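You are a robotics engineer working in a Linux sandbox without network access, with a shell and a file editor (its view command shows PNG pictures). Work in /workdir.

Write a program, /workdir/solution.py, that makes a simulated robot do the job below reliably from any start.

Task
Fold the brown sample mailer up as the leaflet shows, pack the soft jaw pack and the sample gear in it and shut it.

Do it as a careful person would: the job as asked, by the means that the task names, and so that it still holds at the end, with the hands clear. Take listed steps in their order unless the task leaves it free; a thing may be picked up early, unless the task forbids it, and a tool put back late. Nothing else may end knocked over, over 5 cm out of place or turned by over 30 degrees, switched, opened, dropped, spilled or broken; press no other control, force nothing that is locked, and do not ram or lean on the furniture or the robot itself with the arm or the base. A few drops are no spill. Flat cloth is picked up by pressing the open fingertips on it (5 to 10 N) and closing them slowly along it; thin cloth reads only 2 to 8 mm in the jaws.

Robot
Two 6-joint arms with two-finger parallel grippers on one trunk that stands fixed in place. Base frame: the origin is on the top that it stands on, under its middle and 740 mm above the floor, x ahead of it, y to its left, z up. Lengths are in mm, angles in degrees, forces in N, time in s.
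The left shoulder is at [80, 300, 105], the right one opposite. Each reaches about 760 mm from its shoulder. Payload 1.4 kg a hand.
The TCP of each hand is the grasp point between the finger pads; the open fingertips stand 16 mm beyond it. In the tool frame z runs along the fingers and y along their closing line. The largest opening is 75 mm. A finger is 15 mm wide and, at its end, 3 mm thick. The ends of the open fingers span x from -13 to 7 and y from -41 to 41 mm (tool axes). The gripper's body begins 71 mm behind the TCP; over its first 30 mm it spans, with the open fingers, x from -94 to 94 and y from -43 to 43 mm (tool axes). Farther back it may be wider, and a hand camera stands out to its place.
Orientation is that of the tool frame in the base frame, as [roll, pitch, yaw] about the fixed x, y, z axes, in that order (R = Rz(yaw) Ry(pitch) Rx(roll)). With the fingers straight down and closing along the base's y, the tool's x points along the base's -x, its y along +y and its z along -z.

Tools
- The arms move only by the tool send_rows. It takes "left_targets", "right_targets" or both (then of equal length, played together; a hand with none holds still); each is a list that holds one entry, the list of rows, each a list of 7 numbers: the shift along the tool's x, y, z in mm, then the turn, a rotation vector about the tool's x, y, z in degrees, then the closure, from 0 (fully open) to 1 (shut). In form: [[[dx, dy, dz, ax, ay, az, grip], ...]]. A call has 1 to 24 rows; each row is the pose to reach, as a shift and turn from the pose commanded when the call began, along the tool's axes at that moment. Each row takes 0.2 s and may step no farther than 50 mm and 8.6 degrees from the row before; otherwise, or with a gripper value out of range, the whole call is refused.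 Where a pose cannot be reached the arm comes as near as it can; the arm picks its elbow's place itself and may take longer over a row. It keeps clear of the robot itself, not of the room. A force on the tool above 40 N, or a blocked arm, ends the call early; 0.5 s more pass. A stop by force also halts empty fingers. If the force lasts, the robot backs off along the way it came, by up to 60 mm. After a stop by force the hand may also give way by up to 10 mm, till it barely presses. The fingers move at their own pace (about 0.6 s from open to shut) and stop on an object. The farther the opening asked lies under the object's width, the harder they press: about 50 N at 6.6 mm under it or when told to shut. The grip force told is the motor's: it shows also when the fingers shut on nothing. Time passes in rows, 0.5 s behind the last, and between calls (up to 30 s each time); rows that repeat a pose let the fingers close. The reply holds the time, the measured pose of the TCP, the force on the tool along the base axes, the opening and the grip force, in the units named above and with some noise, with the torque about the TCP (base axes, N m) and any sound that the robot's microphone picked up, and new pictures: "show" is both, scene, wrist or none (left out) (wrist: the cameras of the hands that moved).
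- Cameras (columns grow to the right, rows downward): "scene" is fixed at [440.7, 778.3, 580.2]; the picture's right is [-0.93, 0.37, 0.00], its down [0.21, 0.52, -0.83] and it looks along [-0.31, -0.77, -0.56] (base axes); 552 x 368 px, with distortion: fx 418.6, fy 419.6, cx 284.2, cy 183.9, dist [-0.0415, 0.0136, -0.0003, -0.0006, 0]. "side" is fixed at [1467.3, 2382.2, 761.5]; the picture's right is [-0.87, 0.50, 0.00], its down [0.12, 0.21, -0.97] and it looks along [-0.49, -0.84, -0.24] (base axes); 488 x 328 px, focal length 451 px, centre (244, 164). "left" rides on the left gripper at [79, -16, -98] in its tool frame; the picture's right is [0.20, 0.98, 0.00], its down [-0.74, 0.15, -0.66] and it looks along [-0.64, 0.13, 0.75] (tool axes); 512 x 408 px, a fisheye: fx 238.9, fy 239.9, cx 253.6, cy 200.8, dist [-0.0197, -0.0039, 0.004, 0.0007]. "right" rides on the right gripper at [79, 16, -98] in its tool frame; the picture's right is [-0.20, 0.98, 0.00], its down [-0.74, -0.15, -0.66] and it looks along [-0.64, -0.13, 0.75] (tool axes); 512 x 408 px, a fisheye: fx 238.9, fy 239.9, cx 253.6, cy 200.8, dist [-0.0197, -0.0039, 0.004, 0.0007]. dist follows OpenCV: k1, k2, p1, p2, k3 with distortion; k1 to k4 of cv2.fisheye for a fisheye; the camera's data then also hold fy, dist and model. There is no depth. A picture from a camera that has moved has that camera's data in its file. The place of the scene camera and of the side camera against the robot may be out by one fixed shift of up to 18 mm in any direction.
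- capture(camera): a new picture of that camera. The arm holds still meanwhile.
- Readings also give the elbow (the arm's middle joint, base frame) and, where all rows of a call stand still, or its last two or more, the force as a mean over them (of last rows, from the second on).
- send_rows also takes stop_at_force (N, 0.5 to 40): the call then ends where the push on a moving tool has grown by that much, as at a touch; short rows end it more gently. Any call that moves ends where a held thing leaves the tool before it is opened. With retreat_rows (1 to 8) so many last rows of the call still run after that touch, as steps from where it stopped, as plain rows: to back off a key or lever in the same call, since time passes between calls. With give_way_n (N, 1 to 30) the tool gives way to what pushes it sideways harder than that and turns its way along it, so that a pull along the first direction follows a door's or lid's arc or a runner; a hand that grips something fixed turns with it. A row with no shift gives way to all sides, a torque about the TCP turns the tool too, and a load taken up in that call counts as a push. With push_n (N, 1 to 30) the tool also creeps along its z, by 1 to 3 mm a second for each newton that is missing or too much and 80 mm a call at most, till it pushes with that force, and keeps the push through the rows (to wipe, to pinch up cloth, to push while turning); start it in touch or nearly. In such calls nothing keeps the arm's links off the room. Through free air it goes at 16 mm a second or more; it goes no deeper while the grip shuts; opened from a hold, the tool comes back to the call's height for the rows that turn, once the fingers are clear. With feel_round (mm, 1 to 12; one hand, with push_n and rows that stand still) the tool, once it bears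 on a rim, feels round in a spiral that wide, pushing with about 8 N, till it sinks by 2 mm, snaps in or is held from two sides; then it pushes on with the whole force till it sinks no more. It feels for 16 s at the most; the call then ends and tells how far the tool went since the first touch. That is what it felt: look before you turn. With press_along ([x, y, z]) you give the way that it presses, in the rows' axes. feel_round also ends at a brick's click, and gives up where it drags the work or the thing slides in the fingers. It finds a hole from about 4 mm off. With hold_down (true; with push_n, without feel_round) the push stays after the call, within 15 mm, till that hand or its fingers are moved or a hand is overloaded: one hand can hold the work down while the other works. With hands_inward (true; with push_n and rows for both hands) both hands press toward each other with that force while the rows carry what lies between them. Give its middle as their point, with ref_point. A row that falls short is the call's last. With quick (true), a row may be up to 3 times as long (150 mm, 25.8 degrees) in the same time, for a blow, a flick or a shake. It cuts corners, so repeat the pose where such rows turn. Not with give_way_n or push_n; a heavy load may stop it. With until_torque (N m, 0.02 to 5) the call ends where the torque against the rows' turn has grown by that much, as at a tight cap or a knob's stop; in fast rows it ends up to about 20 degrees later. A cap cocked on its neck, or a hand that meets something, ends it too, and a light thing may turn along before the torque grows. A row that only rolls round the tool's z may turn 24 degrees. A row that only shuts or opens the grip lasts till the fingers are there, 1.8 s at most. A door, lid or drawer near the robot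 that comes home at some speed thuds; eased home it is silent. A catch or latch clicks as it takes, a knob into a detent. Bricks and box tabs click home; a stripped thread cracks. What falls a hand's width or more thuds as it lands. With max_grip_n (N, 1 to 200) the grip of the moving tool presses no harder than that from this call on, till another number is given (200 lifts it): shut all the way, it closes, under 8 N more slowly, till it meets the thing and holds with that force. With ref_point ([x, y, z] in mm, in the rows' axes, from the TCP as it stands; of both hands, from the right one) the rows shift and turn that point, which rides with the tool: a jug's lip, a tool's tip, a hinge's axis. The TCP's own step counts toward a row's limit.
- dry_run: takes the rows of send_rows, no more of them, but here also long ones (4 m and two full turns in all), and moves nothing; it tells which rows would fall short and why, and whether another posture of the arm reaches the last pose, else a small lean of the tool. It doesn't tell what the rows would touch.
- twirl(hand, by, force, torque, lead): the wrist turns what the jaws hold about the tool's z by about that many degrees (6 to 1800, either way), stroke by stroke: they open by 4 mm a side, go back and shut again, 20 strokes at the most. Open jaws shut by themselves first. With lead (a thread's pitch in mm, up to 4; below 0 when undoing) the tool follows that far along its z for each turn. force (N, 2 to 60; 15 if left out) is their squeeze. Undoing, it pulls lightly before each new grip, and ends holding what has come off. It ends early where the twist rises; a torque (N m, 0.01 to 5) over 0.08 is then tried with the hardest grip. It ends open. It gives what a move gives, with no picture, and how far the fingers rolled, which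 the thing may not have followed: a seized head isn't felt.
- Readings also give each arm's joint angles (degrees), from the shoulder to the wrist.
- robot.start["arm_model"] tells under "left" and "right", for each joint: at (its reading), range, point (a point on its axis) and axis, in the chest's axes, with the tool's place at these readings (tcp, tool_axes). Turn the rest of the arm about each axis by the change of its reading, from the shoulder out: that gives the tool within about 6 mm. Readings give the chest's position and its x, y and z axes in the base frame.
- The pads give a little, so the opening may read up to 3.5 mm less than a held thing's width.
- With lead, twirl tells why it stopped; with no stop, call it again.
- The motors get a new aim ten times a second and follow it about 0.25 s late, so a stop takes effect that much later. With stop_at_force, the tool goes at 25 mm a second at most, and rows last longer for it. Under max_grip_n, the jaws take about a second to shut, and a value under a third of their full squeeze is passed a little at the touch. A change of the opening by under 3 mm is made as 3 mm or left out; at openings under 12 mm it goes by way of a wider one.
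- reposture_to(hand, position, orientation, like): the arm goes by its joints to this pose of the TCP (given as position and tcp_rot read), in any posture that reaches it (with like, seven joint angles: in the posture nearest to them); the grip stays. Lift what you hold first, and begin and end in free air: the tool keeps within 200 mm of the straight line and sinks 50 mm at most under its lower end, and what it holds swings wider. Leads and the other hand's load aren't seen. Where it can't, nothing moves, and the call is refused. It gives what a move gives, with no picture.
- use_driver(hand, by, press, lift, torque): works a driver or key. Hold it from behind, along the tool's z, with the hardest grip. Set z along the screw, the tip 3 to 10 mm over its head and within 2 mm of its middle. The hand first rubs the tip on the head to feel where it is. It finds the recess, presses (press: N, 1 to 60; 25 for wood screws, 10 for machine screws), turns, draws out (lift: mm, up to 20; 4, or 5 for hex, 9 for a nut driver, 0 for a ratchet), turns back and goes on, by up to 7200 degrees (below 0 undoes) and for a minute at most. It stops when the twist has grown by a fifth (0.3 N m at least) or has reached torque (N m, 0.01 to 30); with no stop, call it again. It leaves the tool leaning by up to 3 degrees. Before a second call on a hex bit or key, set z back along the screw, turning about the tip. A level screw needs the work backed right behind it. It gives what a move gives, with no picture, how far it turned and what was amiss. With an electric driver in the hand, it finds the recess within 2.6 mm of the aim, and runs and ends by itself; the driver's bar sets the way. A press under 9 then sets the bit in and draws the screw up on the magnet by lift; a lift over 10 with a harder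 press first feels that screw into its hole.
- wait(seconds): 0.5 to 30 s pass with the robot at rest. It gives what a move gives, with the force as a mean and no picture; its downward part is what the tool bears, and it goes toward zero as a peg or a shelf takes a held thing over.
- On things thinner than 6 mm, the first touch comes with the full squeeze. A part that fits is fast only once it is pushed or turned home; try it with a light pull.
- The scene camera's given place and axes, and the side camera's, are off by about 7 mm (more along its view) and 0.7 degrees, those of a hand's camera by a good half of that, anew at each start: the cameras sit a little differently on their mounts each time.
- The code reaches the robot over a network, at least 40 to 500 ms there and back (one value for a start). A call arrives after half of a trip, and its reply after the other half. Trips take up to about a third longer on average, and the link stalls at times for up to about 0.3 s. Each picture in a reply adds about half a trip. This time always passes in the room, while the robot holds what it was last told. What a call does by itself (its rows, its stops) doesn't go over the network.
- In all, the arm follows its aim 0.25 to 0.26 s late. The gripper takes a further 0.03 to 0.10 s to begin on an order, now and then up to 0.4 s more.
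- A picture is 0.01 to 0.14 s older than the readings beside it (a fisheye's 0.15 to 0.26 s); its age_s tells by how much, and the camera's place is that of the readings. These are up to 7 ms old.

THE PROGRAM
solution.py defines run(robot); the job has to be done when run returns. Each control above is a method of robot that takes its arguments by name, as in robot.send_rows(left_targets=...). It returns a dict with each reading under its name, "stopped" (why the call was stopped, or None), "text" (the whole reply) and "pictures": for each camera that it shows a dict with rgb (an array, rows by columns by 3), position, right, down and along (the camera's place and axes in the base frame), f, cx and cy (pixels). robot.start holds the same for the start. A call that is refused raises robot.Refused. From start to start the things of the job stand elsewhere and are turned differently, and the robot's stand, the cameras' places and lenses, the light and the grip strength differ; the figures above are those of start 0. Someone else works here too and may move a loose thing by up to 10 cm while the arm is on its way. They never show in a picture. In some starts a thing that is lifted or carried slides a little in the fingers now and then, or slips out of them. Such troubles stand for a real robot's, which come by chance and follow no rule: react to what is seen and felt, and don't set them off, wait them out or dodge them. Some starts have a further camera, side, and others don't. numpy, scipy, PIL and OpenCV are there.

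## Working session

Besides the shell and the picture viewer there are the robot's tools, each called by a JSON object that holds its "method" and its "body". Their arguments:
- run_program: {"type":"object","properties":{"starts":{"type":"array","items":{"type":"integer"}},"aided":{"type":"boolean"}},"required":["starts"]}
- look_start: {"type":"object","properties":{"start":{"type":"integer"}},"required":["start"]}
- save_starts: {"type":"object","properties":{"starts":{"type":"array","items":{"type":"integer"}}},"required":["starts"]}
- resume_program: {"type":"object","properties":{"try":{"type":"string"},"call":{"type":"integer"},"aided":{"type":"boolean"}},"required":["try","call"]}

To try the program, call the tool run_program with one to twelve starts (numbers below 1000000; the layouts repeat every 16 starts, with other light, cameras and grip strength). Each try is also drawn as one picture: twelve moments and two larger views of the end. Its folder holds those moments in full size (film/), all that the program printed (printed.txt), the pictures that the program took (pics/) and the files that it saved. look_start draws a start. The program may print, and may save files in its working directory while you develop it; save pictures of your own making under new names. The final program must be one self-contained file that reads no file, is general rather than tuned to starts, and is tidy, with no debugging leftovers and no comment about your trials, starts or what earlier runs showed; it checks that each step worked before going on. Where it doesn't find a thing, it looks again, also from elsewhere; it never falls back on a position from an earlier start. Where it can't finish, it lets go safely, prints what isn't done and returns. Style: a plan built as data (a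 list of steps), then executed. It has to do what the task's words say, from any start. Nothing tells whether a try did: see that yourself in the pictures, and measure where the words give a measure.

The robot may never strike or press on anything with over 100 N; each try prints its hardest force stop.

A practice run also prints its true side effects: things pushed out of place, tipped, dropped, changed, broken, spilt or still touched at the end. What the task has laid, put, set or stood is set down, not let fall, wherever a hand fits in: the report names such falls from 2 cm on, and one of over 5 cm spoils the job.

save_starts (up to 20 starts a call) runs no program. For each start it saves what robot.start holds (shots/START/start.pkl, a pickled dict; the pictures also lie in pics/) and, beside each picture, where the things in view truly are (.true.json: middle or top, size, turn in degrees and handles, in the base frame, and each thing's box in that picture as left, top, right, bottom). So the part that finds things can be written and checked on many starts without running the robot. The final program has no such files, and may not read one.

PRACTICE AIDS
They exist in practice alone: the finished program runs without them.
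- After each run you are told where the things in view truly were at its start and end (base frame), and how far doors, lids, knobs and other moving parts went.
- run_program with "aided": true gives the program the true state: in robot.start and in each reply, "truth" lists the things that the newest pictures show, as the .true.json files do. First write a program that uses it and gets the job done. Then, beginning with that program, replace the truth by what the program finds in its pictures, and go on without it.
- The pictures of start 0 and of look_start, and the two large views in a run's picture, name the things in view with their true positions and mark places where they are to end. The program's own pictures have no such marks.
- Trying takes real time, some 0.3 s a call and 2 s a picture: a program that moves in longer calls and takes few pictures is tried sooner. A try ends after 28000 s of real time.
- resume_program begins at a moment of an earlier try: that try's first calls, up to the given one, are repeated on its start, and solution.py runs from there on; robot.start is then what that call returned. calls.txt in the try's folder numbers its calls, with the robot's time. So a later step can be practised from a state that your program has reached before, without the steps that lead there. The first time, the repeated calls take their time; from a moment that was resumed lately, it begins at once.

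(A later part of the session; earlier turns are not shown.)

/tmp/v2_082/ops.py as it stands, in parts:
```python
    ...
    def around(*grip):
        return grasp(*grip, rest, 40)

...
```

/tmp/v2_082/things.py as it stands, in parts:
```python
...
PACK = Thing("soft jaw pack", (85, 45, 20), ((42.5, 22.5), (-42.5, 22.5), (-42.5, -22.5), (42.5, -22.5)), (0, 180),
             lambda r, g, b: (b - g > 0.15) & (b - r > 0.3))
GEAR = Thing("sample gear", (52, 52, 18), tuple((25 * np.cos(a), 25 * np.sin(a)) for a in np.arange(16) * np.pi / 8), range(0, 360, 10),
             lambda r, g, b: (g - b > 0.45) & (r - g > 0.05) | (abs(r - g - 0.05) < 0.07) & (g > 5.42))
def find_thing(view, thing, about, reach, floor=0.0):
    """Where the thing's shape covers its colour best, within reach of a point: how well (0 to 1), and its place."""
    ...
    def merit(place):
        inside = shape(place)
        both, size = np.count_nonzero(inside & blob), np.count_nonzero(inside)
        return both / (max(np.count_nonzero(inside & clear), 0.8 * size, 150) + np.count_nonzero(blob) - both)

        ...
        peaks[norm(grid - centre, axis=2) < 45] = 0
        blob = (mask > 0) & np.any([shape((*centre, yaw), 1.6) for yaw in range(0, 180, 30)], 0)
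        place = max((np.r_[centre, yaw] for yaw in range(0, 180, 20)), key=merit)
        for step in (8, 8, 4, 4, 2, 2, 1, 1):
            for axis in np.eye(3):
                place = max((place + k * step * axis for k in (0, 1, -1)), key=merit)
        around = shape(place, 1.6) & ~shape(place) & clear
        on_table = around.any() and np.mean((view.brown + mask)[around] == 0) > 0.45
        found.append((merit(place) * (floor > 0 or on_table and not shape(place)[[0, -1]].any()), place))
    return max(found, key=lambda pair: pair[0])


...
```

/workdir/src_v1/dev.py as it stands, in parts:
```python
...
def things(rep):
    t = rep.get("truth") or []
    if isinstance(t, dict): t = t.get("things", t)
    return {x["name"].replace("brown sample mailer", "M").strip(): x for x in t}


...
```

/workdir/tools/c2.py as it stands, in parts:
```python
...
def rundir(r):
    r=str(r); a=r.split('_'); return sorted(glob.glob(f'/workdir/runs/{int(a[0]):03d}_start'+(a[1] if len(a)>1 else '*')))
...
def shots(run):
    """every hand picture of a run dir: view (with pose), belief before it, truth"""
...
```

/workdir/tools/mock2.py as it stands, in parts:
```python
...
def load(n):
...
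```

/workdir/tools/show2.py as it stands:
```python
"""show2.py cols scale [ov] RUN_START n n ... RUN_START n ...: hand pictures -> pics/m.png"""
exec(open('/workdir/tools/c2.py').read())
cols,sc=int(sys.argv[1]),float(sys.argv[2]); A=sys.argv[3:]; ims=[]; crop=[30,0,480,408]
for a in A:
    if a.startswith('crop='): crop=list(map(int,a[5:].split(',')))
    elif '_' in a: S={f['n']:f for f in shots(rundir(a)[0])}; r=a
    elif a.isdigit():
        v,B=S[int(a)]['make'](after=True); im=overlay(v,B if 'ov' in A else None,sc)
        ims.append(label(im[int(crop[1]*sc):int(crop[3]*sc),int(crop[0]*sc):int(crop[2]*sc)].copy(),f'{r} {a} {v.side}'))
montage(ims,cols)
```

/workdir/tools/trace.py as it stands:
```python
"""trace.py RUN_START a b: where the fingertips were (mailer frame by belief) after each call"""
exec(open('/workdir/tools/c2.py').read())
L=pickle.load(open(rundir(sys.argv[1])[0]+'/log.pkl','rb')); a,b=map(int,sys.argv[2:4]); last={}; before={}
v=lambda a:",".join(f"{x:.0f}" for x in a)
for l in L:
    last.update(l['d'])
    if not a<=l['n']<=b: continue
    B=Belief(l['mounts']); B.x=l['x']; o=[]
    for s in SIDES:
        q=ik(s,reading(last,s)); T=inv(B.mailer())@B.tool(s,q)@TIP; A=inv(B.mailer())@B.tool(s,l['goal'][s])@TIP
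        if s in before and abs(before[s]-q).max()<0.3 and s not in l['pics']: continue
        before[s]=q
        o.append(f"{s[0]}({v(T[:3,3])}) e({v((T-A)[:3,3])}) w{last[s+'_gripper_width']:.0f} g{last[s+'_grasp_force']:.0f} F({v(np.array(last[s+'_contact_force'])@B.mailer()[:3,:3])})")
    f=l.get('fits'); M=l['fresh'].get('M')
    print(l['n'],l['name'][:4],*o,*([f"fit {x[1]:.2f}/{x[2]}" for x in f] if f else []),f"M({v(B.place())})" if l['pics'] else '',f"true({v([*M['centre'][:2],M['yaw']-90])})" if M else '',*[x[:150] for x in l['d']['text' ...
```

View /workdir/pics/m.png

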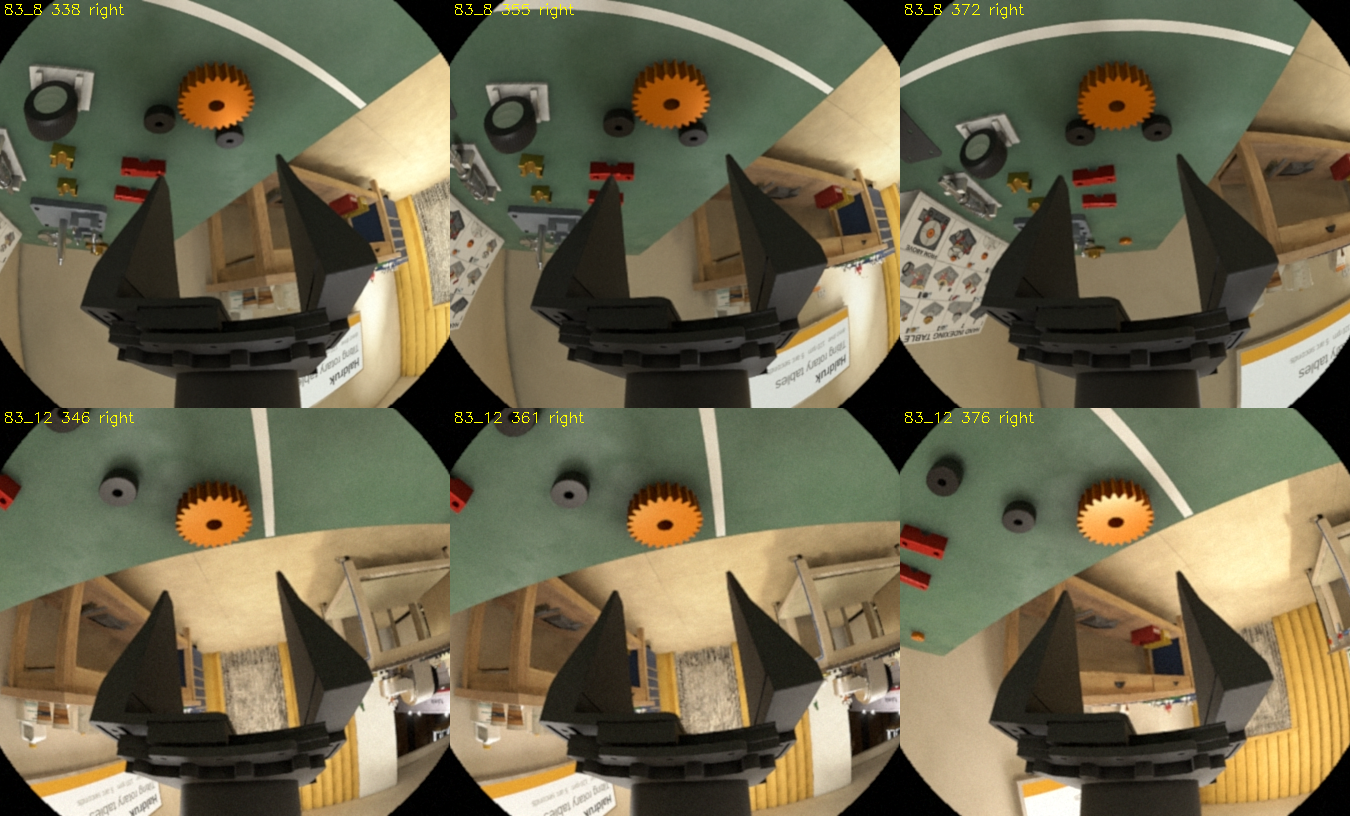

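```bash
cd /workdir && cat tools/c2.py | head -60; cat tools/things.py | head -40; sed -n 1,60p v2/cam.py
```

```text
import sys, pickle, json, glob, os, time
for f in ('kin','cam','model','track','belief','room','rig','touch','things'):
    if os.path.exists(f'/workdir/v2/{f}.py'): exec(open(f'/workdir/v2/{f}.py').read())
np.set_printoptions(precision=1,suppress=True,linewidth=200)
def reading(d,s): return pose(Rotation.from_euler('xyz',d[s+'_tcp_rot'],degrees=True).as_matrix(),d[s+'_position'])
def rundir(r):
    r=str(r); a=r.split('_'); return sorted(glob.glob(f'/workdir/runs/{int(a[0]):03d}_start'+(a[1] if len(a)>1 else '*')))
_C={}
def cast_of(run,s):
    if os.environ.get('NOCAST'): return 0.01
    if (run,s) not in _C:
        n=run.split('start')[1]; f=f'/workdir/shots/{n}/start.pkl'
        _C[run,s]=View(pickle.load(open(f,'rb'))['pictures'][s]).colour_cast() if os.path.exists(f) else pickle.load(open(run+'/marks.pkl','rb'))['0'][0]['cast'][s]
    return _C[run,s]
def shots(run):
    """every hand picture of a run dir: view (with pose), belief before it, truth"""
    L=pickle.load(open(run+'/log.pkl','rb')); T={}; last={}
    files=iter(sorted(f for f in glob.glob(run+'/pics/*.png') if '/000_' not in f)[-sum(len(l['pics']) for l in L):])
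    for l in L:
        T.update(l['fresh']); last.update(l['d']); l['d']=dict(last)
        for s,p in l['pics'].items():
            def make(l=l,s=s,p=p,after=False,file=next(files)):
                B=Belief(l['mounts']); B.x=l['x'].copy(); B.P=l['P'].copy()
                if after and l.get('fits'): B.x=l['fits'][-1][3].copy()
                v=View(dict(p,rgb=cv2.imread(file)[...,::-1]),cast_of(run,s)); v.opening=l['d'][s+'_gripper_width']; v.side=s; v.joints=ik(s,reading(l['d'],s)); v.T=B.mailer()@B.eye(s,v.joints)
                for g in (1,-1): v.hide((FINGER_CORNERS+(0,l['d'][s+'_gripper_width']/2,0))*(1,g,1),B.mount(s))
                return v,B
            yield dict(run=run[14:],n=l['n'],s=s,make=make,true=dict(T),fresh=l['fresh'],l=l)
def overlay(view,B,sc=1):
    im=cv2.resize(view.rgb[...,::-1],None,fx=sc,fy=sc,interpolation=cv2.INTER_CUBIC if sc>1 else cv2.INTER_AREA)
    if B is not None:
        m=match_edges(view,B.eye(view.side,view.joints),B.angles(),range(len(NAMES)),3)
        for p,g,s in zip(m['uv'],m['found']&(abs(m['offset'])<1.3),m['seen']):
            if s: cv2.circle(im,tuple(int(round((v+.5)*sc-.5)) for v in p),1 if sc>1 else 0,(0,255,0) if g else (0,0,255),-1)
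    return im
def label(im,t): cv2.putText(im,t,(3,14),0,.5,(0,255,255),1); return im
def montage(ims,cols,out='/workdir/pics/m.png'):
    h=max(i.shape[0] for i in ims);w=max(i.shape[1] for i in ims); W=np.zeros((h*((len(ims)+cols-1)//cols),w*cols,3),np.uint8)
    for k,i in enumerate(ims): W[h*(k//cols):h*(k//cols)+i.shape[0],w*(k%cols):w*(k%cols)+i.shape[1]]=i
    cv2.imwrite(out,W)
"""things.py THING RUN_START n n ...: thing finder on logged pictures -> pics/m.png"""
exec(open('/workdir/tools/c2.py').read())
ims=[]
for a in sys.argv[1:]:
    if a in ('PACK','GEAR'): thing=globals()[a]
    elif '_' in a: S={f['n']:f for f in shots(rundir(a)[0])}; r=a
    else:
        f=S[int(a)]; v,B=f['make'](); t=f['true'].get(thing.name); c=t['centre']
        merit,place=find_thing(v,thing,c[:2],130,CARD*(c[2]>11.5))
        print(r,a,v.side,f'{merit:.2f}',place,'true',c,t['yaw'])
        im=v.rgb[...,::-1].copy(); mask=thing.colour(*v.logs).astype(np.uint8)
        cv2.drawContours(im,cv2.findContours(mask,cv2.RETR_LIST,cv2.CHAIN_APPROX_NONE)[0],-1,(0,255,255),1)
        if place is not None:
            P=np.array([(x,y,z) for x,y in thing.outline for z in (0,thing.size[2])]); cv2.polylines(im,[cv2.convexHull(v.project(moved(place_at(*place),P)).astype(np.int32))],True,(0,0,255),1)
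        ims.append(label(im[:330,30:480].copy(),f'{r} {a} {merit:.2f}'))
montage(ims,3)
# ---------------------------------------------------------------- Cameras


class Cam:
    """A picture with its lens and its place (T: camera frame in the base frame)."""

    def __init__(self, pic):
        self.rgb = np.asarray(pic["rgb"])
        R = np.c_[pic["right"], pic["down"], pic["along"]]
        u, _, vt = np.linalg.svd(R)
        self.T = pose(u @ vt, pic["position"])
        self.f = np.array([pic["f"], pic.get("fy", pic["f"])], float)
        self.c = np.array([pic["cx"], pic["cy"]], float)
        self.k = np.zeros(5)
        k = np.asarray(pic.get("dist", []), float)
        self.k[:len(k)] = k
        self.fisheye = pic.get("model") == "fisheye"
        self.h, self.w = self.rgb.shape[:2]

    def pixel(self, P):
        """Pixels of points given in the camera's frame."""
        k = self.k
        if self.fisheye:
            r = np.maximum(np.hypot(P[..., 0], P[..., 1]), 1e-9)
            t = np.arctan2(r, P[..., 2])
            t2 = np.minimum(t * t, 2.5)
            xy = P[..., :2] * (t * (1 + t2 * (k[0] + t2 * (k[1] + t2 * (k[2] + t2 * k[3])))) / r)[..., None]
        else:
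            z = np.maximum(P[..., 2], 1e-3)
            x, y = P[..., 0] / z, P[..., 1] / z
            r2 = np.minimum(x * x + y * y, 2.0)
            g = 1 + r2 * (k[0] + r2 * (k[1] + r2 * k[4]))
            xy = np.stack([x * g + 2 * k[2] * x * y + k[3] * (r2 + 2 * x * x), y * g + k[2] * (r2 + 2 * y * y) + 2 * k[3] * x * y], -1)
        return xy * self.f + self.c

    def project(self, P, T=None):
        T = self.T if T is None else T
        return self.pixel((np.asarray(P, float) - T[:3, 3]) @ T[:3, :3])

    def ray(self, uv):
        """Unit rays in the camera's frame."""
        want = (np.asarray(uv, float) - self.c) / self.f
        xy = want.copy()
        for _ in range(8):
            if self.fisheye:
                t = np.maximum(norm(xy, axis=-1, keepdims=True), 1e-9)
                P = np.concatenate([xy * np.sin(t) / t, np.cos(t)], -1)
            else:
                P = np.concatenate([xy, np.ones_like(xy[..., :1])], -1)
            xy = xy + want - (self.pixel(P) - self.c) / self.f
        return P / norm(P, axis=-1, keepdims=True)

    def on_level(self, uv, z, T=None):
        T = self.T if T is None else T
        d = self.ray(uv) @ T[:3, :3].T
        return T[:3, 3] + d * ((z - T[2, 3]) / d[..., 2:])
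```

```bash
cd /workdir && python3 tools/things.py GEAR 83_8 338 355 372 83_12 346 361 376; cat v2/track.py | sed -n 1,60p
```

```text
83_8 338 right 0.35 [ 162. -495.   11.] true [280.0, -350.0, 9.0] -166.0
83_8 355 right 0.34 [ 166. -490.   -8.] true [280.0, -350.0, 9.0] -166.0
83_8 372 right 0.92 [ 281. -348.   61.] true [280.0, -350.0, 9.0] -166.0
83_12 346 right 0.00 None true [313.0, -387.0, 9.0] -108.0
83_12 361 right 0.00 None true [313.0, -387.0, 9.0] -108.0
83_12 376 right 0.86 [ 313. -386.    6.] true [313.0, -387.0, 9.0] -108.0
# ---------------------------------------------------------------- Finding the card in pictures


class View(Cam):
    """A picture made ready for finding the card's edges in it."""

    def __init__(self, pic, cast=0.0):
        super().__init__(pic)
        rgb = cv2.GaussianBlur(self.rgb.astype(np.float32), (0, 0), 0.7)
        rgb *= 210 / np.percentile(rgb.max(2), 90)
        r, g, b = self.logs = np.log(rgb + 15).transpose(2, 0, 1)
        self.tones = np.dstack([(r + g + b) / 3, 2.5 * (r - g), 1.5 * (g - b)])
        self.brown = np.clip((cv2.GaussianBlur(r - g, (0, 0), 1) - cast - 0.01) / 0.1, 0, 1)
        dark = cv2.morphologyEx(((rgb.max(2) < 88) & (self.brown < 0.7)).astype(np.uint8), cv2.MORPH_OPEN, np.ones((5, 5), np.uint8))
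        self.blind = cv2.dilate(dark, np.ones((7, 7), np.uint8)).astype(np.float32)

    def colour_cast(self):
        """How much redder than usual the green table looks."""
        r, g, b = self.logs
        table = (r < g) & (g - b > 0.1) & (self.blind == 0)
        return np.median((r - g)[table]) + 0.11 if table.mean() > 0.02 else 0.0

    def hide(self, points, T):
        """Marks what lies behind a convex body as not to be seen."""
        hull = cv2.convexHull(self.project(points, T).round().astype(np.int32))
        cv2.fillConvexPoly(self.blind, hull, 1)
        cv2.polylines(self.blind, [hull], True, 1, 5)


def placed(frames, panel, P):
    F = np.array([frames[n] for n in NAMES])[panel]
    return np.einsum("nij,nj->ni", F[:, :3, :3], P) + F[:, :3, 3]


def visible_edges(angles, eye, panels):
    """The edges of these panels that the eye sees: their numbers, their places on the flat blank, and whether other card lies behind them."""
    frames = folded(angles)
    eyes = np.array([moved(inv(frames[n]), eye) for n in NAMES])
    to_eye = eyes[EDGE_PANEL] - EDGE_PLACE
    bend = np.array([angles.get(n, 0) for n in NAMES])[EDGE_FOLD]
    face = np.where(to_eye[:, 2] > CARD / 2, 1, -1)
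    face = np.where((EDGE_FOLD == 0) & ((to_eye * EDGE_NORMAL).sum(1) > 0), -face, face)
    flat = EDGE_PLACE + CARD / 2 * ((1 + face)[:, None] * Z - (face * np.tan(np.radians(np.clip(bend, -120, 120)) / 2))[:, None] * EDGE_NORMAL)
    P, hidden, backed = placed(frames, EDGE_PANEL, flat), False, False
    for i, (name, e) in enumerate(zip(NAMES, eyes)):
        p = moved(inv(frames[name]), P)
        share = (e[2] - CARD / 2) / np.where(abs(e[2] - p[:, 2]) < 1e-6, 1e-6, e[2] - p[:, 2])
        depth = np.where((share > 0) & (EDGE_PANEL != i), depth_inside(PANELS[name][3], e[:2] + share[:, None] * (p[:, :2] - e[:2])), -99)
        hidden |= (depth > np.where(abs(p[:, 2] - CARD / 2) < 2, 1, -1.5)) & (share < 1)
        backed |= (depth > 1) & (share > 1)
    seen = np.nonzero(~hidden & np.isin(EDGE_PANEL, panels) & ((EDGE_FOLD == 0) | (abs(bend) > 30) & (abs(bend) < 120)))[0]
    return seen, flat[seen], backed[seen]


def match_edges(view, T, angles, panels, reach):
    """Seeks each visible edge across its course; T is the camera in the mailer's frame."""
    frames = folded(angles)
    edge, flat, backed = visible_edges(angles, T[:3, 3], panels)
    panel, N = EDGE_PANEL[edge], EDGE_NORMAL[edge]
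    uv, along, out = (view.project(placed(frames, panel, flat + d), T) for d in (0, np.cross(N, Z), N))
```

View /workdir/pics/m.png

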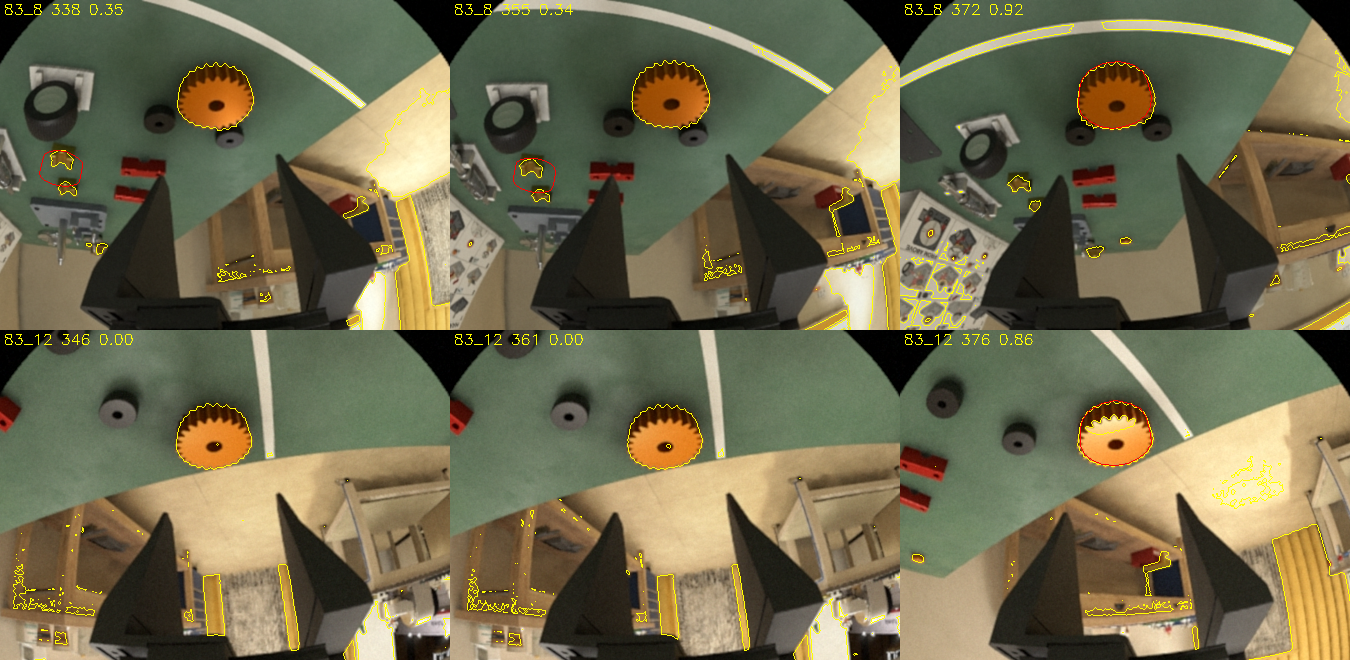

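```bash
cd /workdir && ls tools; cat > tools/thingstat.py <<'E'
exec(open('/workdir/tools/c2.py').read())
import inspect as _i
src=open('/workdir/v2/things.py').read()
src=src.replace("        found.append((merit(place) *","        STAT.append((merit(place),place,[np.mean(((view.brown<=t)&(mask==0))[around]) if around.any() else 0 for t in (0,0.5,0.99)]))\n        found.append((merit(place) *")
STAT=[]; exec(src)
from multiprocessing import Pool
def job(run):
    out=[]
    for f in shots(run):
        for thing in (PACK,GEAR):
            t=f['fresh'].get(thing.name)
            v=None
            if t is None or t['centre'][2]>11.5: continue
            v,B=f['make']()
            c=t['centre']
            if norm(v.T[:2,3]-c[:2])>260: continue
            STAT.clear(); find_thing(v,thing,c[:2],200)
            for m,p,fr in STAT:
                if m>0.5: out.append((thing.name,f['run'],f['n'],norm(p[:2]-c[:2])<25,m,fr))
    return out
runs=[r for a in sys.argv[1:] for r in rundir(a)]
R=sum(Pool(4).map(job,runs),[])
pickle.dump(R,open('/tmp/ts.pkl','wb'))
for name in (PACK.name,GEAR.name):
    T=[r for r in R if r[0]==name and r[3]]; F=[r for r in R if r[0]==name and not r[3]]
    print(name,len(T),len(F))
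    for k in range(3): print(' true lowest',k,np.round(sorted(r[5][k] for r in T if r[4]>0.6)[:12],2).tolist())
    for r in sorted(F,key=lambda r:-r[4])[:25]: print(' false',r[1:3],round(r[4],2),np.round(r[5],2).tolist())
E
nproc; time python3 tools/thingstat.py 77 82 83
```

```text
c2.py
common.py
draw.py
folds.py
geom.py
mk.sh
mk2.sh
mock.py
mock2.py
mock_old.py
mockall.sh
mockhook.py
mockmove.py
mockoff.py
mocksum.sh
mont.py
opt.py
plan.py
scanbench.py
scaneval.py
show.py
show2.py
sub.py
things.py
trace.py
2
soft jaw pack 338 13
 true lowest 0 [0.5, 0.51, 0.51, 0.51, 0.52, 0.52, 0.52, 0.53, 0.53, 0.53, 0.53, 0.53]
 true lowest 1 [0.51, 0.53, 0.53, 0.53, 0.53, 0.53, 0.54, 0.54, 0.54, 0.54, 0.54, 0.54]
 true lowest 2 [0.53, 0.55, 0.55, 0.55, 0.55, 0.55, 0.56, 0.56, 0.56, 0.56, 0.56, 0.56]
 false ('083_start11', 251) 0.72 [0.69, 0.7, 0.7]
 false ('077_start0', 10) 0.69 [0.99, 0.99, 0.99]
 false ('077_start5', 237) 0.67 [0.7, 0.71, 0.72]
 false ('082_start3', 122) 0.66 [1.0, 1.0, 1.0]
 false ('077_start12', 10) 0.66 [0.95, 0.95, 0.95]
 false ('083_start12', 10) 0.63 [0.94, 0.94, 0.94]
 false ('077_start1', 335) 0.63 [0.97, 0.97, 0.97]
 false ('077_start1', 333) 0.63 [0.99, 0.99, 0.99]
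 false ('077_start12', 347) 0.59 [0.56, 0.57, 0.59]
 false ('077_start5', 153) 0.56 [1.0, 1.0, 1.0]
 false ('083_start11', 154) 0.55 [1.0, 1.0, 1.0]
 false ('083_start11', 98) 0.52 [0.98, 0.98, 0.98]
 false ('077_start0', 83) 0.51 [0.99, 0.99, 0.99]
sample gear 220 268
 true lowest 0 [0.19, 0.31, 0.38, 0.38, 0.42, 0.42, 0.43, 0.45, 0.53, 0.53, 0.54, 0.55]
 true lowest 1 [0.19, 0.31, 0.39, 0.43, 0.49, 0.49, 0.52, 0.54, 0.56, 0.57, 0.58, 0.58]
 true lowest 2 [0.25, 0.31, 0.41, 0.46, 0.58, 0.58, 0.59, 0.59, 0.6, 0.6, 0.6, 0.62]
 false ('083_start11', 120) 0.91 [0.0, 0.0, 0.2]
 false ('083_start12', 112) 0.91 [0.13, 0.13, 0.34]
 false ('077_start5', 122) 0.89 [0.03, 0.04, 0.32]
 false ('077_start12', 114) 0.89 [0.16, 0.19, 0.38]
 false ('077_start0', 298) 0.87 [0.29, 0.32, 0.35]
 false ('082_start4', 110) 0.87 [0.21, 0.23, 0.25]
 false ('083_start9', 351) 0.83 [0.33, 0.35, 0.42]
 false ('082_start6', 19) 0.82 [0.94, 0.96, 0.98]
 false ('077_start1', 313) 0.81 [0.0, 0.0, 0.0]
 false ('083_start12', 68) 0.81 [0.0, 0.0, 0.0]
 false ('083_start12', 378) 0.79 [0.18, 0.22, 0.24]
 false ('077_start1', 313) 0.79 [0.0, 0.0, 0.0]
 false ('077_start0', 160) 0.78 [0.19, 0.22, 0.24]
 false ('083_start9', 353) 0.78 [0.37, 0.39, 0.48]
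 false ('082_start4', 45) 0.78 [0.18, 0.2, 0.22]
 false ('083_start11', 316) 0.78 [0.13, 0.17, 0.69]
 false ('083_start11', 19) 0.78 [0.0, 0.0, 0.22]
 false ('082_start3', 15) 0.77 [0.0, 0.0, 0.0]
 false ('083_start9', 164) 0.76 [0.29, 0.3, 0.31]
 false ('083_start11', 205) 0.76 [0.07, 0.09, 0.12]
 false ('082_start4', 102) 0.76 [0.26, 0.28, 0.3]
 false ('082_start2', 262) 0.76 [0.0, 0.0, 0.0]
 false ('082_start3', 158) 0.76 [0.24, 0.27, 0.29]
 false ('082_start3', 86) 0.76 [0.17, 0.21, 0.24]
 false ('083_start12', 378) 0.76 [0.0, 0.0, 0.0]
real	0m31.002s
user	0m58.309s
sys	0m2.591s
```

```bash
cd /workdir && python3 tools/trace.py 83_9 238 257 | cut -c1-170; python3 tools/trace.py 83_9 314 321 | cut -c1-170;  python3 tools/trace.py 83_8 265 274 | cut -c1-170; python3 tools/show2.py 3 1 83_9 243 246 248 83_8 268 271 266
```

```text
238 send l(28,-104,70) e(1,-1,-1) w61 g0 F(-1,-1,0) r(-1,97,13) e(0,1,-1) w2 g51 F(-1,-1,9)  
239 capt l(28,-104,70) e(1,-1,-1) w61 g0 F(-1,-1,0) M(289,10,179) true(292,10,-180)
240 send l(-35,-85,23) e(-1,10,2) w26 g2 F(1,-1,1)  
241 capt l(-35,-85,23) e(-1,10,2) w26 g2 F(1,-1,1) M(289,10,179) true(293,10,-181)
242 send l(-37,-92,25) e(-3,3,5) w9 g35 F(-0,1,2)  
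243 capt l(-37,-92,25) e(-3,3,5) w9 g35 F(-0,1,2) M(289,10,179) true(294,9,-182)
244 send  
245 send l(-33,-94,16) e(1,1,5) w9 g35 F(8,-1,24)  
246 capt l(-33,-94,16) e(1,1,5) w9 g35 F(8,-1,24) M(289,10,179) true(294,9,-182)
247 send  
248 capt l(-33,-94,16) e(1,1,5) w9 g35 F(8,-2,24) M(289,10,179) true(295,9,-182)
249 send  
250 send l(-41,-90,24) e(-7,5,13) w9 g35 F(4,-2,9) r(-3,97,14) e(-2,1,0) w3 g5 F(-2,0,-1)  
251 send l(-43,-90,24) e(-9,5,13) w9 g36 F(2,-2,7)  
252 capt l(-43,-90,24) e(-9,5,13) w9 g36 F(2,-2,7) M(289,10,179) true(297,8,-183)
253 send  
254 send l(-38,-92,16) e(-4,3,5) w9 g35 F(6,1,21)  
255 capt l(-38,-92,16) e(-4,3,5) w9 g35 F(6,1,21) M(289,10,179) true(298,8,-183)
256 send  
257 capt l(-38,-92,16) e(-4,3,5) w9 g36 F(5,-1,22) M(289,10,179) true(298,8,-183)
314 send l(60,-58,29) e(2,-3,-7) w2 g51 F(-1,-0,11) r(-36,93,24) e(-2,-2,4) w8 g51 F(2,-2,4)  
315 capt r(-36,93,24) e(-2,-2,4) w8 g51 F(2,-2,4) M(295,7,178) true(298,10,-180)
316 send r(-36,93,24) e(-2,-2,4) w9 g9 F(2,0,4)  
317 send r(-32,97,7) e(2,2,-4) w9 g5 F(1,0,20)   heard: click, click
318 capt r(-32,97,7) e(2,2,-4) w9 g5 F(1,0,20) M(295,7,178) true(298,10,-180)
319 send r(-36,93,14) e(-2,-2,3) w9 g5 F(2,0,3)  
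320 send r(14,96,56) e(-0,1,2) w40 g0 F(-1,1,-1)  
321 send l(59,-91,90) e(-1,0,1) w30 g0 F(2,-0,-1)  
265 send l(-35,-85,22) e(-1,10,1) w24 g3 F(1,0,1) r(-1,97,13) e(1,1,-1) w2 g52 F(-0,0,9)  
266 capt l(-35,-85,22) e(-1,10,1) w24 g3 F(1,0,1) M(288,-0,180) true(288,-2,-180)
267 send l(-37,-92,24) e(-3,3,4) w8 g52 F(1,2,2)  
268 capt l(-37,-92,24) e(-3,3,4) w8 g52 F(1,2,2) M(288,-0,180) true(289,-3,-181)
269 send  
270 send l(-34,-96,9) e(-0,-1,-2) w9 g6 F(2,1,21)   heard: click, click
271 capt l(-34,-96,9) e(-0,-1,-2) w9 g6 F(2,1,21) M(288,-0,180) true(289,-3,-181)
272 send l(-37,-92,15) e(-3,3,4) w9 g6 F(2,1,7)  
273 send l(13,-95,56) e(-1,-0,1) w40 g0 F(-1,0,-1)  
274 send r(23,95,76) e(1,-1,1) w30 g0 F(-0,1,-2)  
```

View /workdir/pics/m.png

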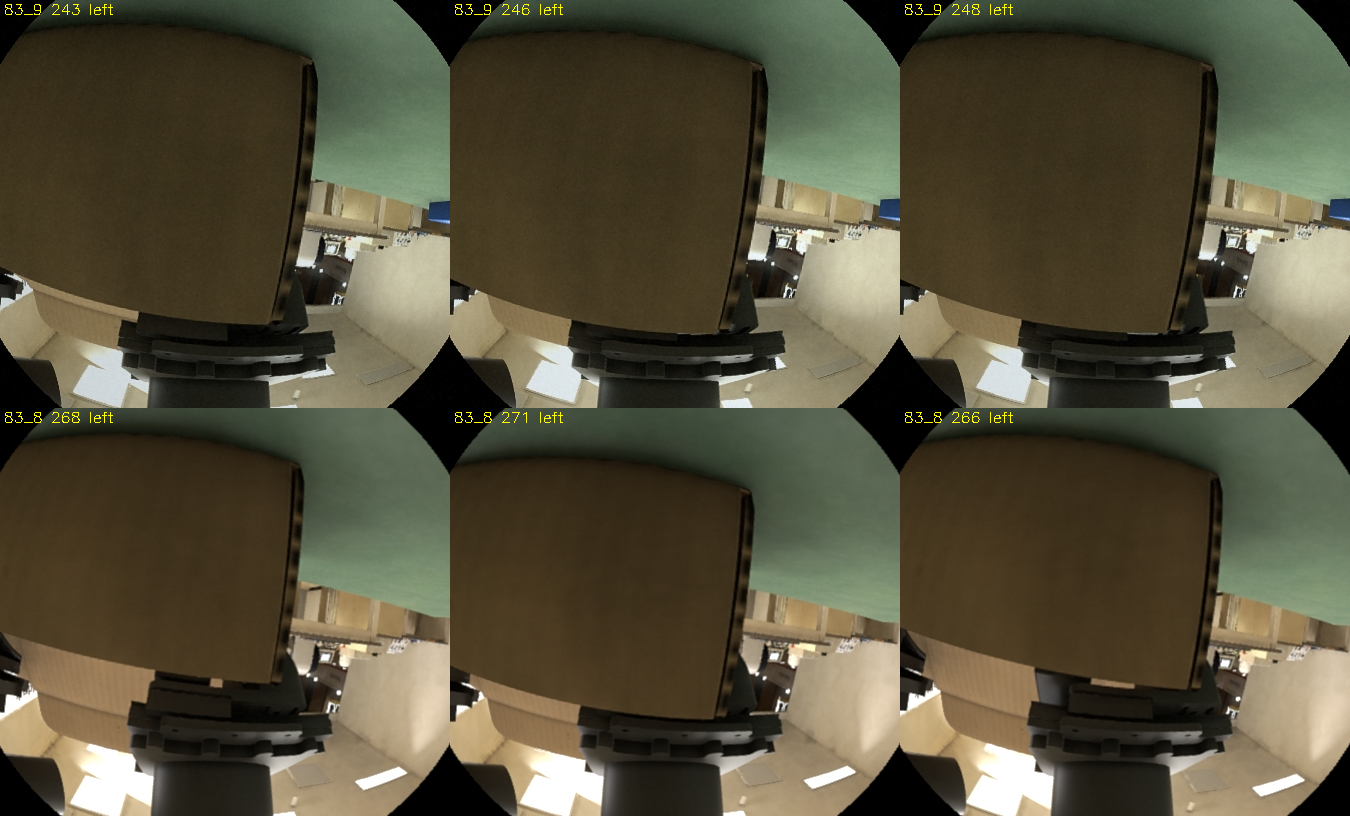

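```bash
cd /workdir && cat v2/dbg.py | sed -n 1,60p; python3 - <<'E'
import pickle
L=pickle.load(open('runs/083_start9/log.pkl','rb'))
for l in L:
    if 238<=l['n']<=253 or 294<=l['n']<=296: print(l['n'],{k:v for k,v in l.items() if k in('name','args','text','stopped')} if 0 else '', l.get('name'), l['d'].get('left_gripper_width'), l['d'].get('left_grasp_force'),l['d'].get('time'), repr(l.get('text'))[:300])
print(L[240].keys())
E
```

```text
import pickle, glob, time, os, sys
np.set_printoptions(precision=1, suppress=True, linewidth=200)
LOG, MARKS, TRUE, SWAP = [], {}, {}, {"left": "right", "right": "left"}
VERBOSE = os.path.exists("/workdir/verbose")


def my_name(n):
    n = n.replace("brown sample mailer", "").strip()
    if not n: return "M"
    w = [SWAP.get(x, x) for x in n.split() if x != "wall"]
    if "wing" in w: w = [x for x in w if x != "lid"]
    if "tuck" in w: w = ["tuck"]
    return " ".join(w)


def short(n):
    return n if " " not in n else "".join(w[0] for w in n.split())


Plain = Rig


class Rig(Plain):
    n, tag, t0 = 0, "", time.time()

    def __init__(self, robot):
        self.fresh, self.notes = {}, []
        if os.path.exists("/workdir/resume.txt"):
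            run, name, *at = open("/workdir/resume.txt").read().split()
            state, belief, last = pickle.load(open(glob.glob(f"/workdir/runs/{run}*/marks.pkl")[0], "rb"))[name]
            self.__dict__.update(state); self.robot, self.last = robot, last
            self.things, self.inside = ({globals()[k]: v for k, v in d.items()} for d in (self.things, self.inside))
            if "cast" not in state: self.cast = {s: View(pickle.load(open(f"/workdir/shots/{run.split('start')[1]}/start.pkl", "rb"))["pictures"][s]).colour_cast() for s in SIDES}
            self.belief = Belief.__new__(Belief); self.belief.__dict__.update(belief)
            if at:
                for l in pickle.load(open(glob.glob(f"/workdir/runs/{run}*/log.pkl")[0], "rb")):
                    if l["n"] > int(at[0]): break
                    self.last.update(l["d"]); self.width = dict(l["width"]); self.belief.x = l["fits"][-1][3] if l.get("fits") else l["x"]
                    if l["P"] is not None: self.belief.P = l["P"]
                self.n = int(at[0]); self.settle()
        else:
            Plain.__init__(self, robot)

    def call(self, name, **args):
        self.n += 1
        reply = Plain.call(self, name, **args)
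        t = reply.get("truth") or []
        if isinstance(t, dict): t = t.get("things", t)
        if reply.get("pictures"):
            self.fresh = {my_name(x["name"]): x for x in t}; TRUE.update(self.fresh)
        for l in reply["text"].split("\n"):
            if any(w in l for w in ("stopped", "heard", "out of reach")): self.note(f"{self.n}!{l[:70]}")
        d = {k: v for k, v in reply.items() if k not in ("arm_model", "pictures", "truth")}
        LOG.append(dict(n=self.n, tag=self.tag, name=name, d=d, x=self.belief.x.copy(), P=self.belief.P.copy() if reply.get("pictures") else None, mounts=self.belief.mounts,
                        pics={s: {k: v for k, v in p.items() if k != "rgb"} for s, p in (reply.get("pictures") or {}).items()}, fresh=self.fresh if reply.get("pictures") else {},
                        goal=dict(self.goal), width=dict(self.width), load=dict(self.load), clock=time.time()))
        return reply

    def note(self, text):
        self.notes.append(text)
238  send_rows 60.6 0.0 577.3 None
239  capture None None None None
240  send_rows 26.0 1.8 582.8 None
241  capture None None None None
242  send_rows 8.6 35.2 585.2 None
243  capture None None None None
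244  send_rows 8.6 35.7 587.1 None
245  send_rows 8.6 34.9 589.5 None
246  capture None None None None
247  send_rows 8.6 35.0 591.9 None
248  capture None None None None
249  send_rows 8.6 34.8 594.0 None
250  send_rows 8.6 35.3 596.0 None
251  send_rows 8.6 35.6 597.8 None
252  capture None None None None
253  send_rows 8.6 34.9 599.8 None
294  send_rows 8.6 35.6 656.3 None
295  send_rows 8.6 35.9 658.3 None
296  send_rows 39.7 0.1 660.8 None
dict_keys(['n', 'tag', 'name', 'd', 'x', 'P', 'mounts', 'pics', 'fresh', 'goal', 'width', 'load', 'clock'])
```

```bash
cd /workdir && python3 - <<'E'
import pickle,glob
L=pickle.load(open('runs/083_start9/log.pkl','rb'))
for l in L:
    if l['n'] in (240,242,244): print(l['n'], l['d']['text'][:1500].replace('\n',' | ')); print()
# all squeezes in recent runs
for r in sorted(glob.glob('runs/07[5-9]*')+glob.glob('runs/08*')):
    try: L=pickle.load(open(r+'/log.pkl','rb'))
    except: continue
    out=[]
    for k,l in enumerate(L):
        if 'roll in' in l['tag'] and l['name']=='send_rows':
            s='left' if 'first' in l['tag'] else 'right'
            d=l['d']
            if d.get(s+'_gripper_width',99)<11 and d.get(s+'_gripper_width',99)>7: out.append(f"{l['n']}{s[0]}:{d[s+'_gripper_width']}/{d[s+'_grasp_force']:.0f}")
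    print(r[5:],' '.join(out[:12]))
E
```

```text
240 time: 582.8 | left_position: [316.2, 92.4, 38.0] | left_tcp_rot: [-177.5, 47.9, 177.5] | left_contact_force: [-1.3, 0.7, 1.0] | left_torque: [-0.04, -0.02, -0.01] | left_gripper_width: 26.0 | left_grasp_force: 1.8 | left_joint angles: [50.3, -6.2, 0.0, 140.3, 7.5, 121.3, 35.6] | left_elbow: [55.1, 307.0, 367.0] | right_position: [283.6, -85.2, 29.6] | right_tcp_rot: [178.3, 19.9, 178.1] | right_contact_force: [0.9, 1.6, 9.2] | right_torque: [0.0, -0.04, 0.01] | right_gripper_width: 2.2 | right_grasp_force: 51.1 | right_joint angles: [45.3, 5.0, 0.0, 121.0, 38.8, 103.2, 45.1] | right_elbow: [89.8, -268.7, 368.0] | left joints allow a turn about the tool's z of: [160.0, -80.0] | chest position: [-0.1, 0.0, 105.0] | chest axes: [[1.0, 0.0, 0.0001], [0.0, 1.0, 0.0], [-0.0001, 0.0, 1.0]]

242 time: 585.2 | left_position: [318.2, 98.5, 39.6] | left_tcp_rot: [-179.7, 48.6, 176.7] | left_contact_force: [0.3, -1.4, 2.5] | left_mean force: [-0.42, -1.25, 2.43] | left_torque: [0.33, 0.16, 0.06] | left_gripper_width: 8.6 | left_grasp_force: 35.2 | left_joint angles: [50.2, -6.5, 0.0, 140.3, 8.1, 122.9, 35.1] | left_elbow: [53.9, 307.0, 367.0] | right_position: [283.5, -85.7, 29.7] | right_tcp_rot: [178.3, 19.9, 178.0] | right_contact_force: [0.5, 0.7, 10.6] | right_mean force: [0.58, 0.26, 9.69] | right_torque: [0.13, -0.06, -0.03] | right_gripper_width: 2.2 | right_grasp_force: 50.8 | right_joint angles: [45.3, 5.0, 0.0, 121.0, 38.9, 103.4, 45.2] | right_elbow: [89.8, -268.7, 368.0] | left joints allow a turn about the tool's z of: [160.0, -80.0] | chest position: [-0.1, 0.0, 105.0] | chest axes: [[1.0, 0.0, 0.0001], [0.0, 1.0, 0.0], [-0.0001, 0.0, 1.0]]

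244 time: 587.1 | left_position: [318.2, 98.5, 39.6] | left_tcp_rot: [-179.8, 48.6, 176.5] | left_contact_force: [0.2, -1.7, 3.5] | left_mean force: [0.0, -1.46, 2.38] | left_torque: [0.25, 0.15, 0.03] | left_gripper_width: 8.6 | left_grasp_force: 35.7 | left_joint angles: [50.2, -6.5, 0.0, 140.3, 8.1, 122.9, 35.0] | left_elbow: [53.9, 307.0, 367.0] | right_position: [283.5, -85.7, 29.7] | right_tcp_rot: [178.3, 19.9, 178.0] | right_contact_force: [0.0, 0.9, 9.8] | right_mean force: [0.3, 0.39, 9.96] | right_torque: [0.05, -0.11, -0.02] | right_gripper_width: 2.2 | right_grasp_force: 50.5 | right_joint angles: [45.3, 5.0, 0.0, 121.1, 38.9, 103.4, 45.2] | right_elbow: [89.8, -268.7, 368.0] | left joints allow a turn about the tool's z of: [160.0, -80.0] | chest position: [-0.1, 0.0, 105.0] | chest axes: [[1.0, 0.0, 0.0001], [0.0, 1.0, 0.0], [-0.0001, 0.0, 1.0]]

075_start10 
075_start7 217l:8.5/55 221l:10.5/51 228l:8.8/55 232l:8.5/54 234l:8.5/55 238l:8.5/55 275l:8.5/55 279l:8.5/55 292r:7.8/0 304r:9.2/55 311r:8.5/55 315r:8.5/55
076_start10 237l:8.5/47 239l:9.2/9 240l:9.4/6 242l:9.4/6 261r:8.5/46 263r:9.2/9 264r:9.2/5 266r:9.4/6
076_start12 
077_start0 228l:8.4/49 230l:9.3/9 231l:9.3/5 233l:9.3/5 252r:8.7/48 254r:9.3/8 255r:9.6/5 257r:9.6/4
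077_start1 292l:8.5/47 294l:9.1/9 295l:9.4/7 297l:9.4/6 316r:8.6/46 318r:9.1/9 319r:9.4/7 321r:9.4/6
077_start12 276l:8.4/48 278l:9.0/9 279l:9.3/5 281l:8.4/56 282l:9.0/9 283l:8.4/56 285l:9.0/9 286l:9.0/10 288l:8.4/56 289l:9.0/10 290l:8.4/56 292l:9.0/10
077_start5 240l:8.7/49 243l:8.7/48 244l:8.7/48 246l:9.3/9 247l:9.3/6 249l:9.3/6 261r:8.1/0 268r:8.7/42 270r:8.7/43 271r:9.6/7 273r:9.6/6
078_start12 
079_start12 298l:10.7/8 300l:8.4/50 302l:9.0/9 303l:9.0/5 305l:8.4/56 306l:9.0/9 307l:8.4/56 309l:9.0/10 310l:9.0/9 312l:8.4/56 313l:9.0/9 314l:8.4/56
080_start12 276l:8.4/43 278l:8.4/42 279l:9.3/4 281l:9.3/4 283l:8.4/56 284l:9.3/6 285l:8.4/57 287l:9.0/9 288l:9.3/6 290l:9.3/6 292l:8.4/56 293l:9.3/6
081_start12 300l:8.7/47 302l:9.3/8 303l:9.3/4 305l:9.3/5
082_start2 241l:8.5/53 243l:9.2/9 244l:9.5/5 246l:9.5/5 258r:7.8/0 265r:8.5/51 267r:9.2/9 268r:9.5/6 270r:9.5/6
082_start3 238l:8.5/46 240l:9.2/9 241l:9.2/6 243l:9.4/6 262r:8.5/48 264r:9.2/9 265r:9.2/6 267r:9.4/7
082_start4 269l:8.5/55 271l:9.2/9 272l:9.4/4 274l:9.4/5 286r:7.9/0 293r:8.4/55 295r:9.2/9 296r:9.3/6 298r:9.3/7
082_start6 265l:8.6/47 267l:9.1/9 268l:9.4/6 270l:9.4/6 282r:8.0/0 289r:8.5/48 291r:9.1/9 292r:9.5/8 294r:9.4/7
083_start11 254l:8.5/44 256l:8.5/44 257l:9.4/6 259l:9.4/6 278r:8.7/47 280r:9.2/9 281r:9.4/6 283r:9.5/6
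083_start12 286l:8.7/47 288l:9.3/9 289l:9.3/6 291l:9.3/6 303r:9.0/0 310r:8.7/47 312r:9.0/9 313r:9.3/5 315r:9.3/6
083_start8 267l:8.4/52 269l:9.0/9 270l:9.4/6 272l:9.4/6 284r:8.0/0 291r:8.6/51 293r:9.2/8 294r:9.4/4 296r:9.4/5
083_start9 242l:8.6/35 244l:8.6/36 245l:8.6/35 247l:8.6/35 249l:8.6/35 250l:8.6/35 251l:8.6/36 253l:8.6/35 254l:8.6/35 256l:8.6/36 258l:8.6/35 259l:8.6/35
```

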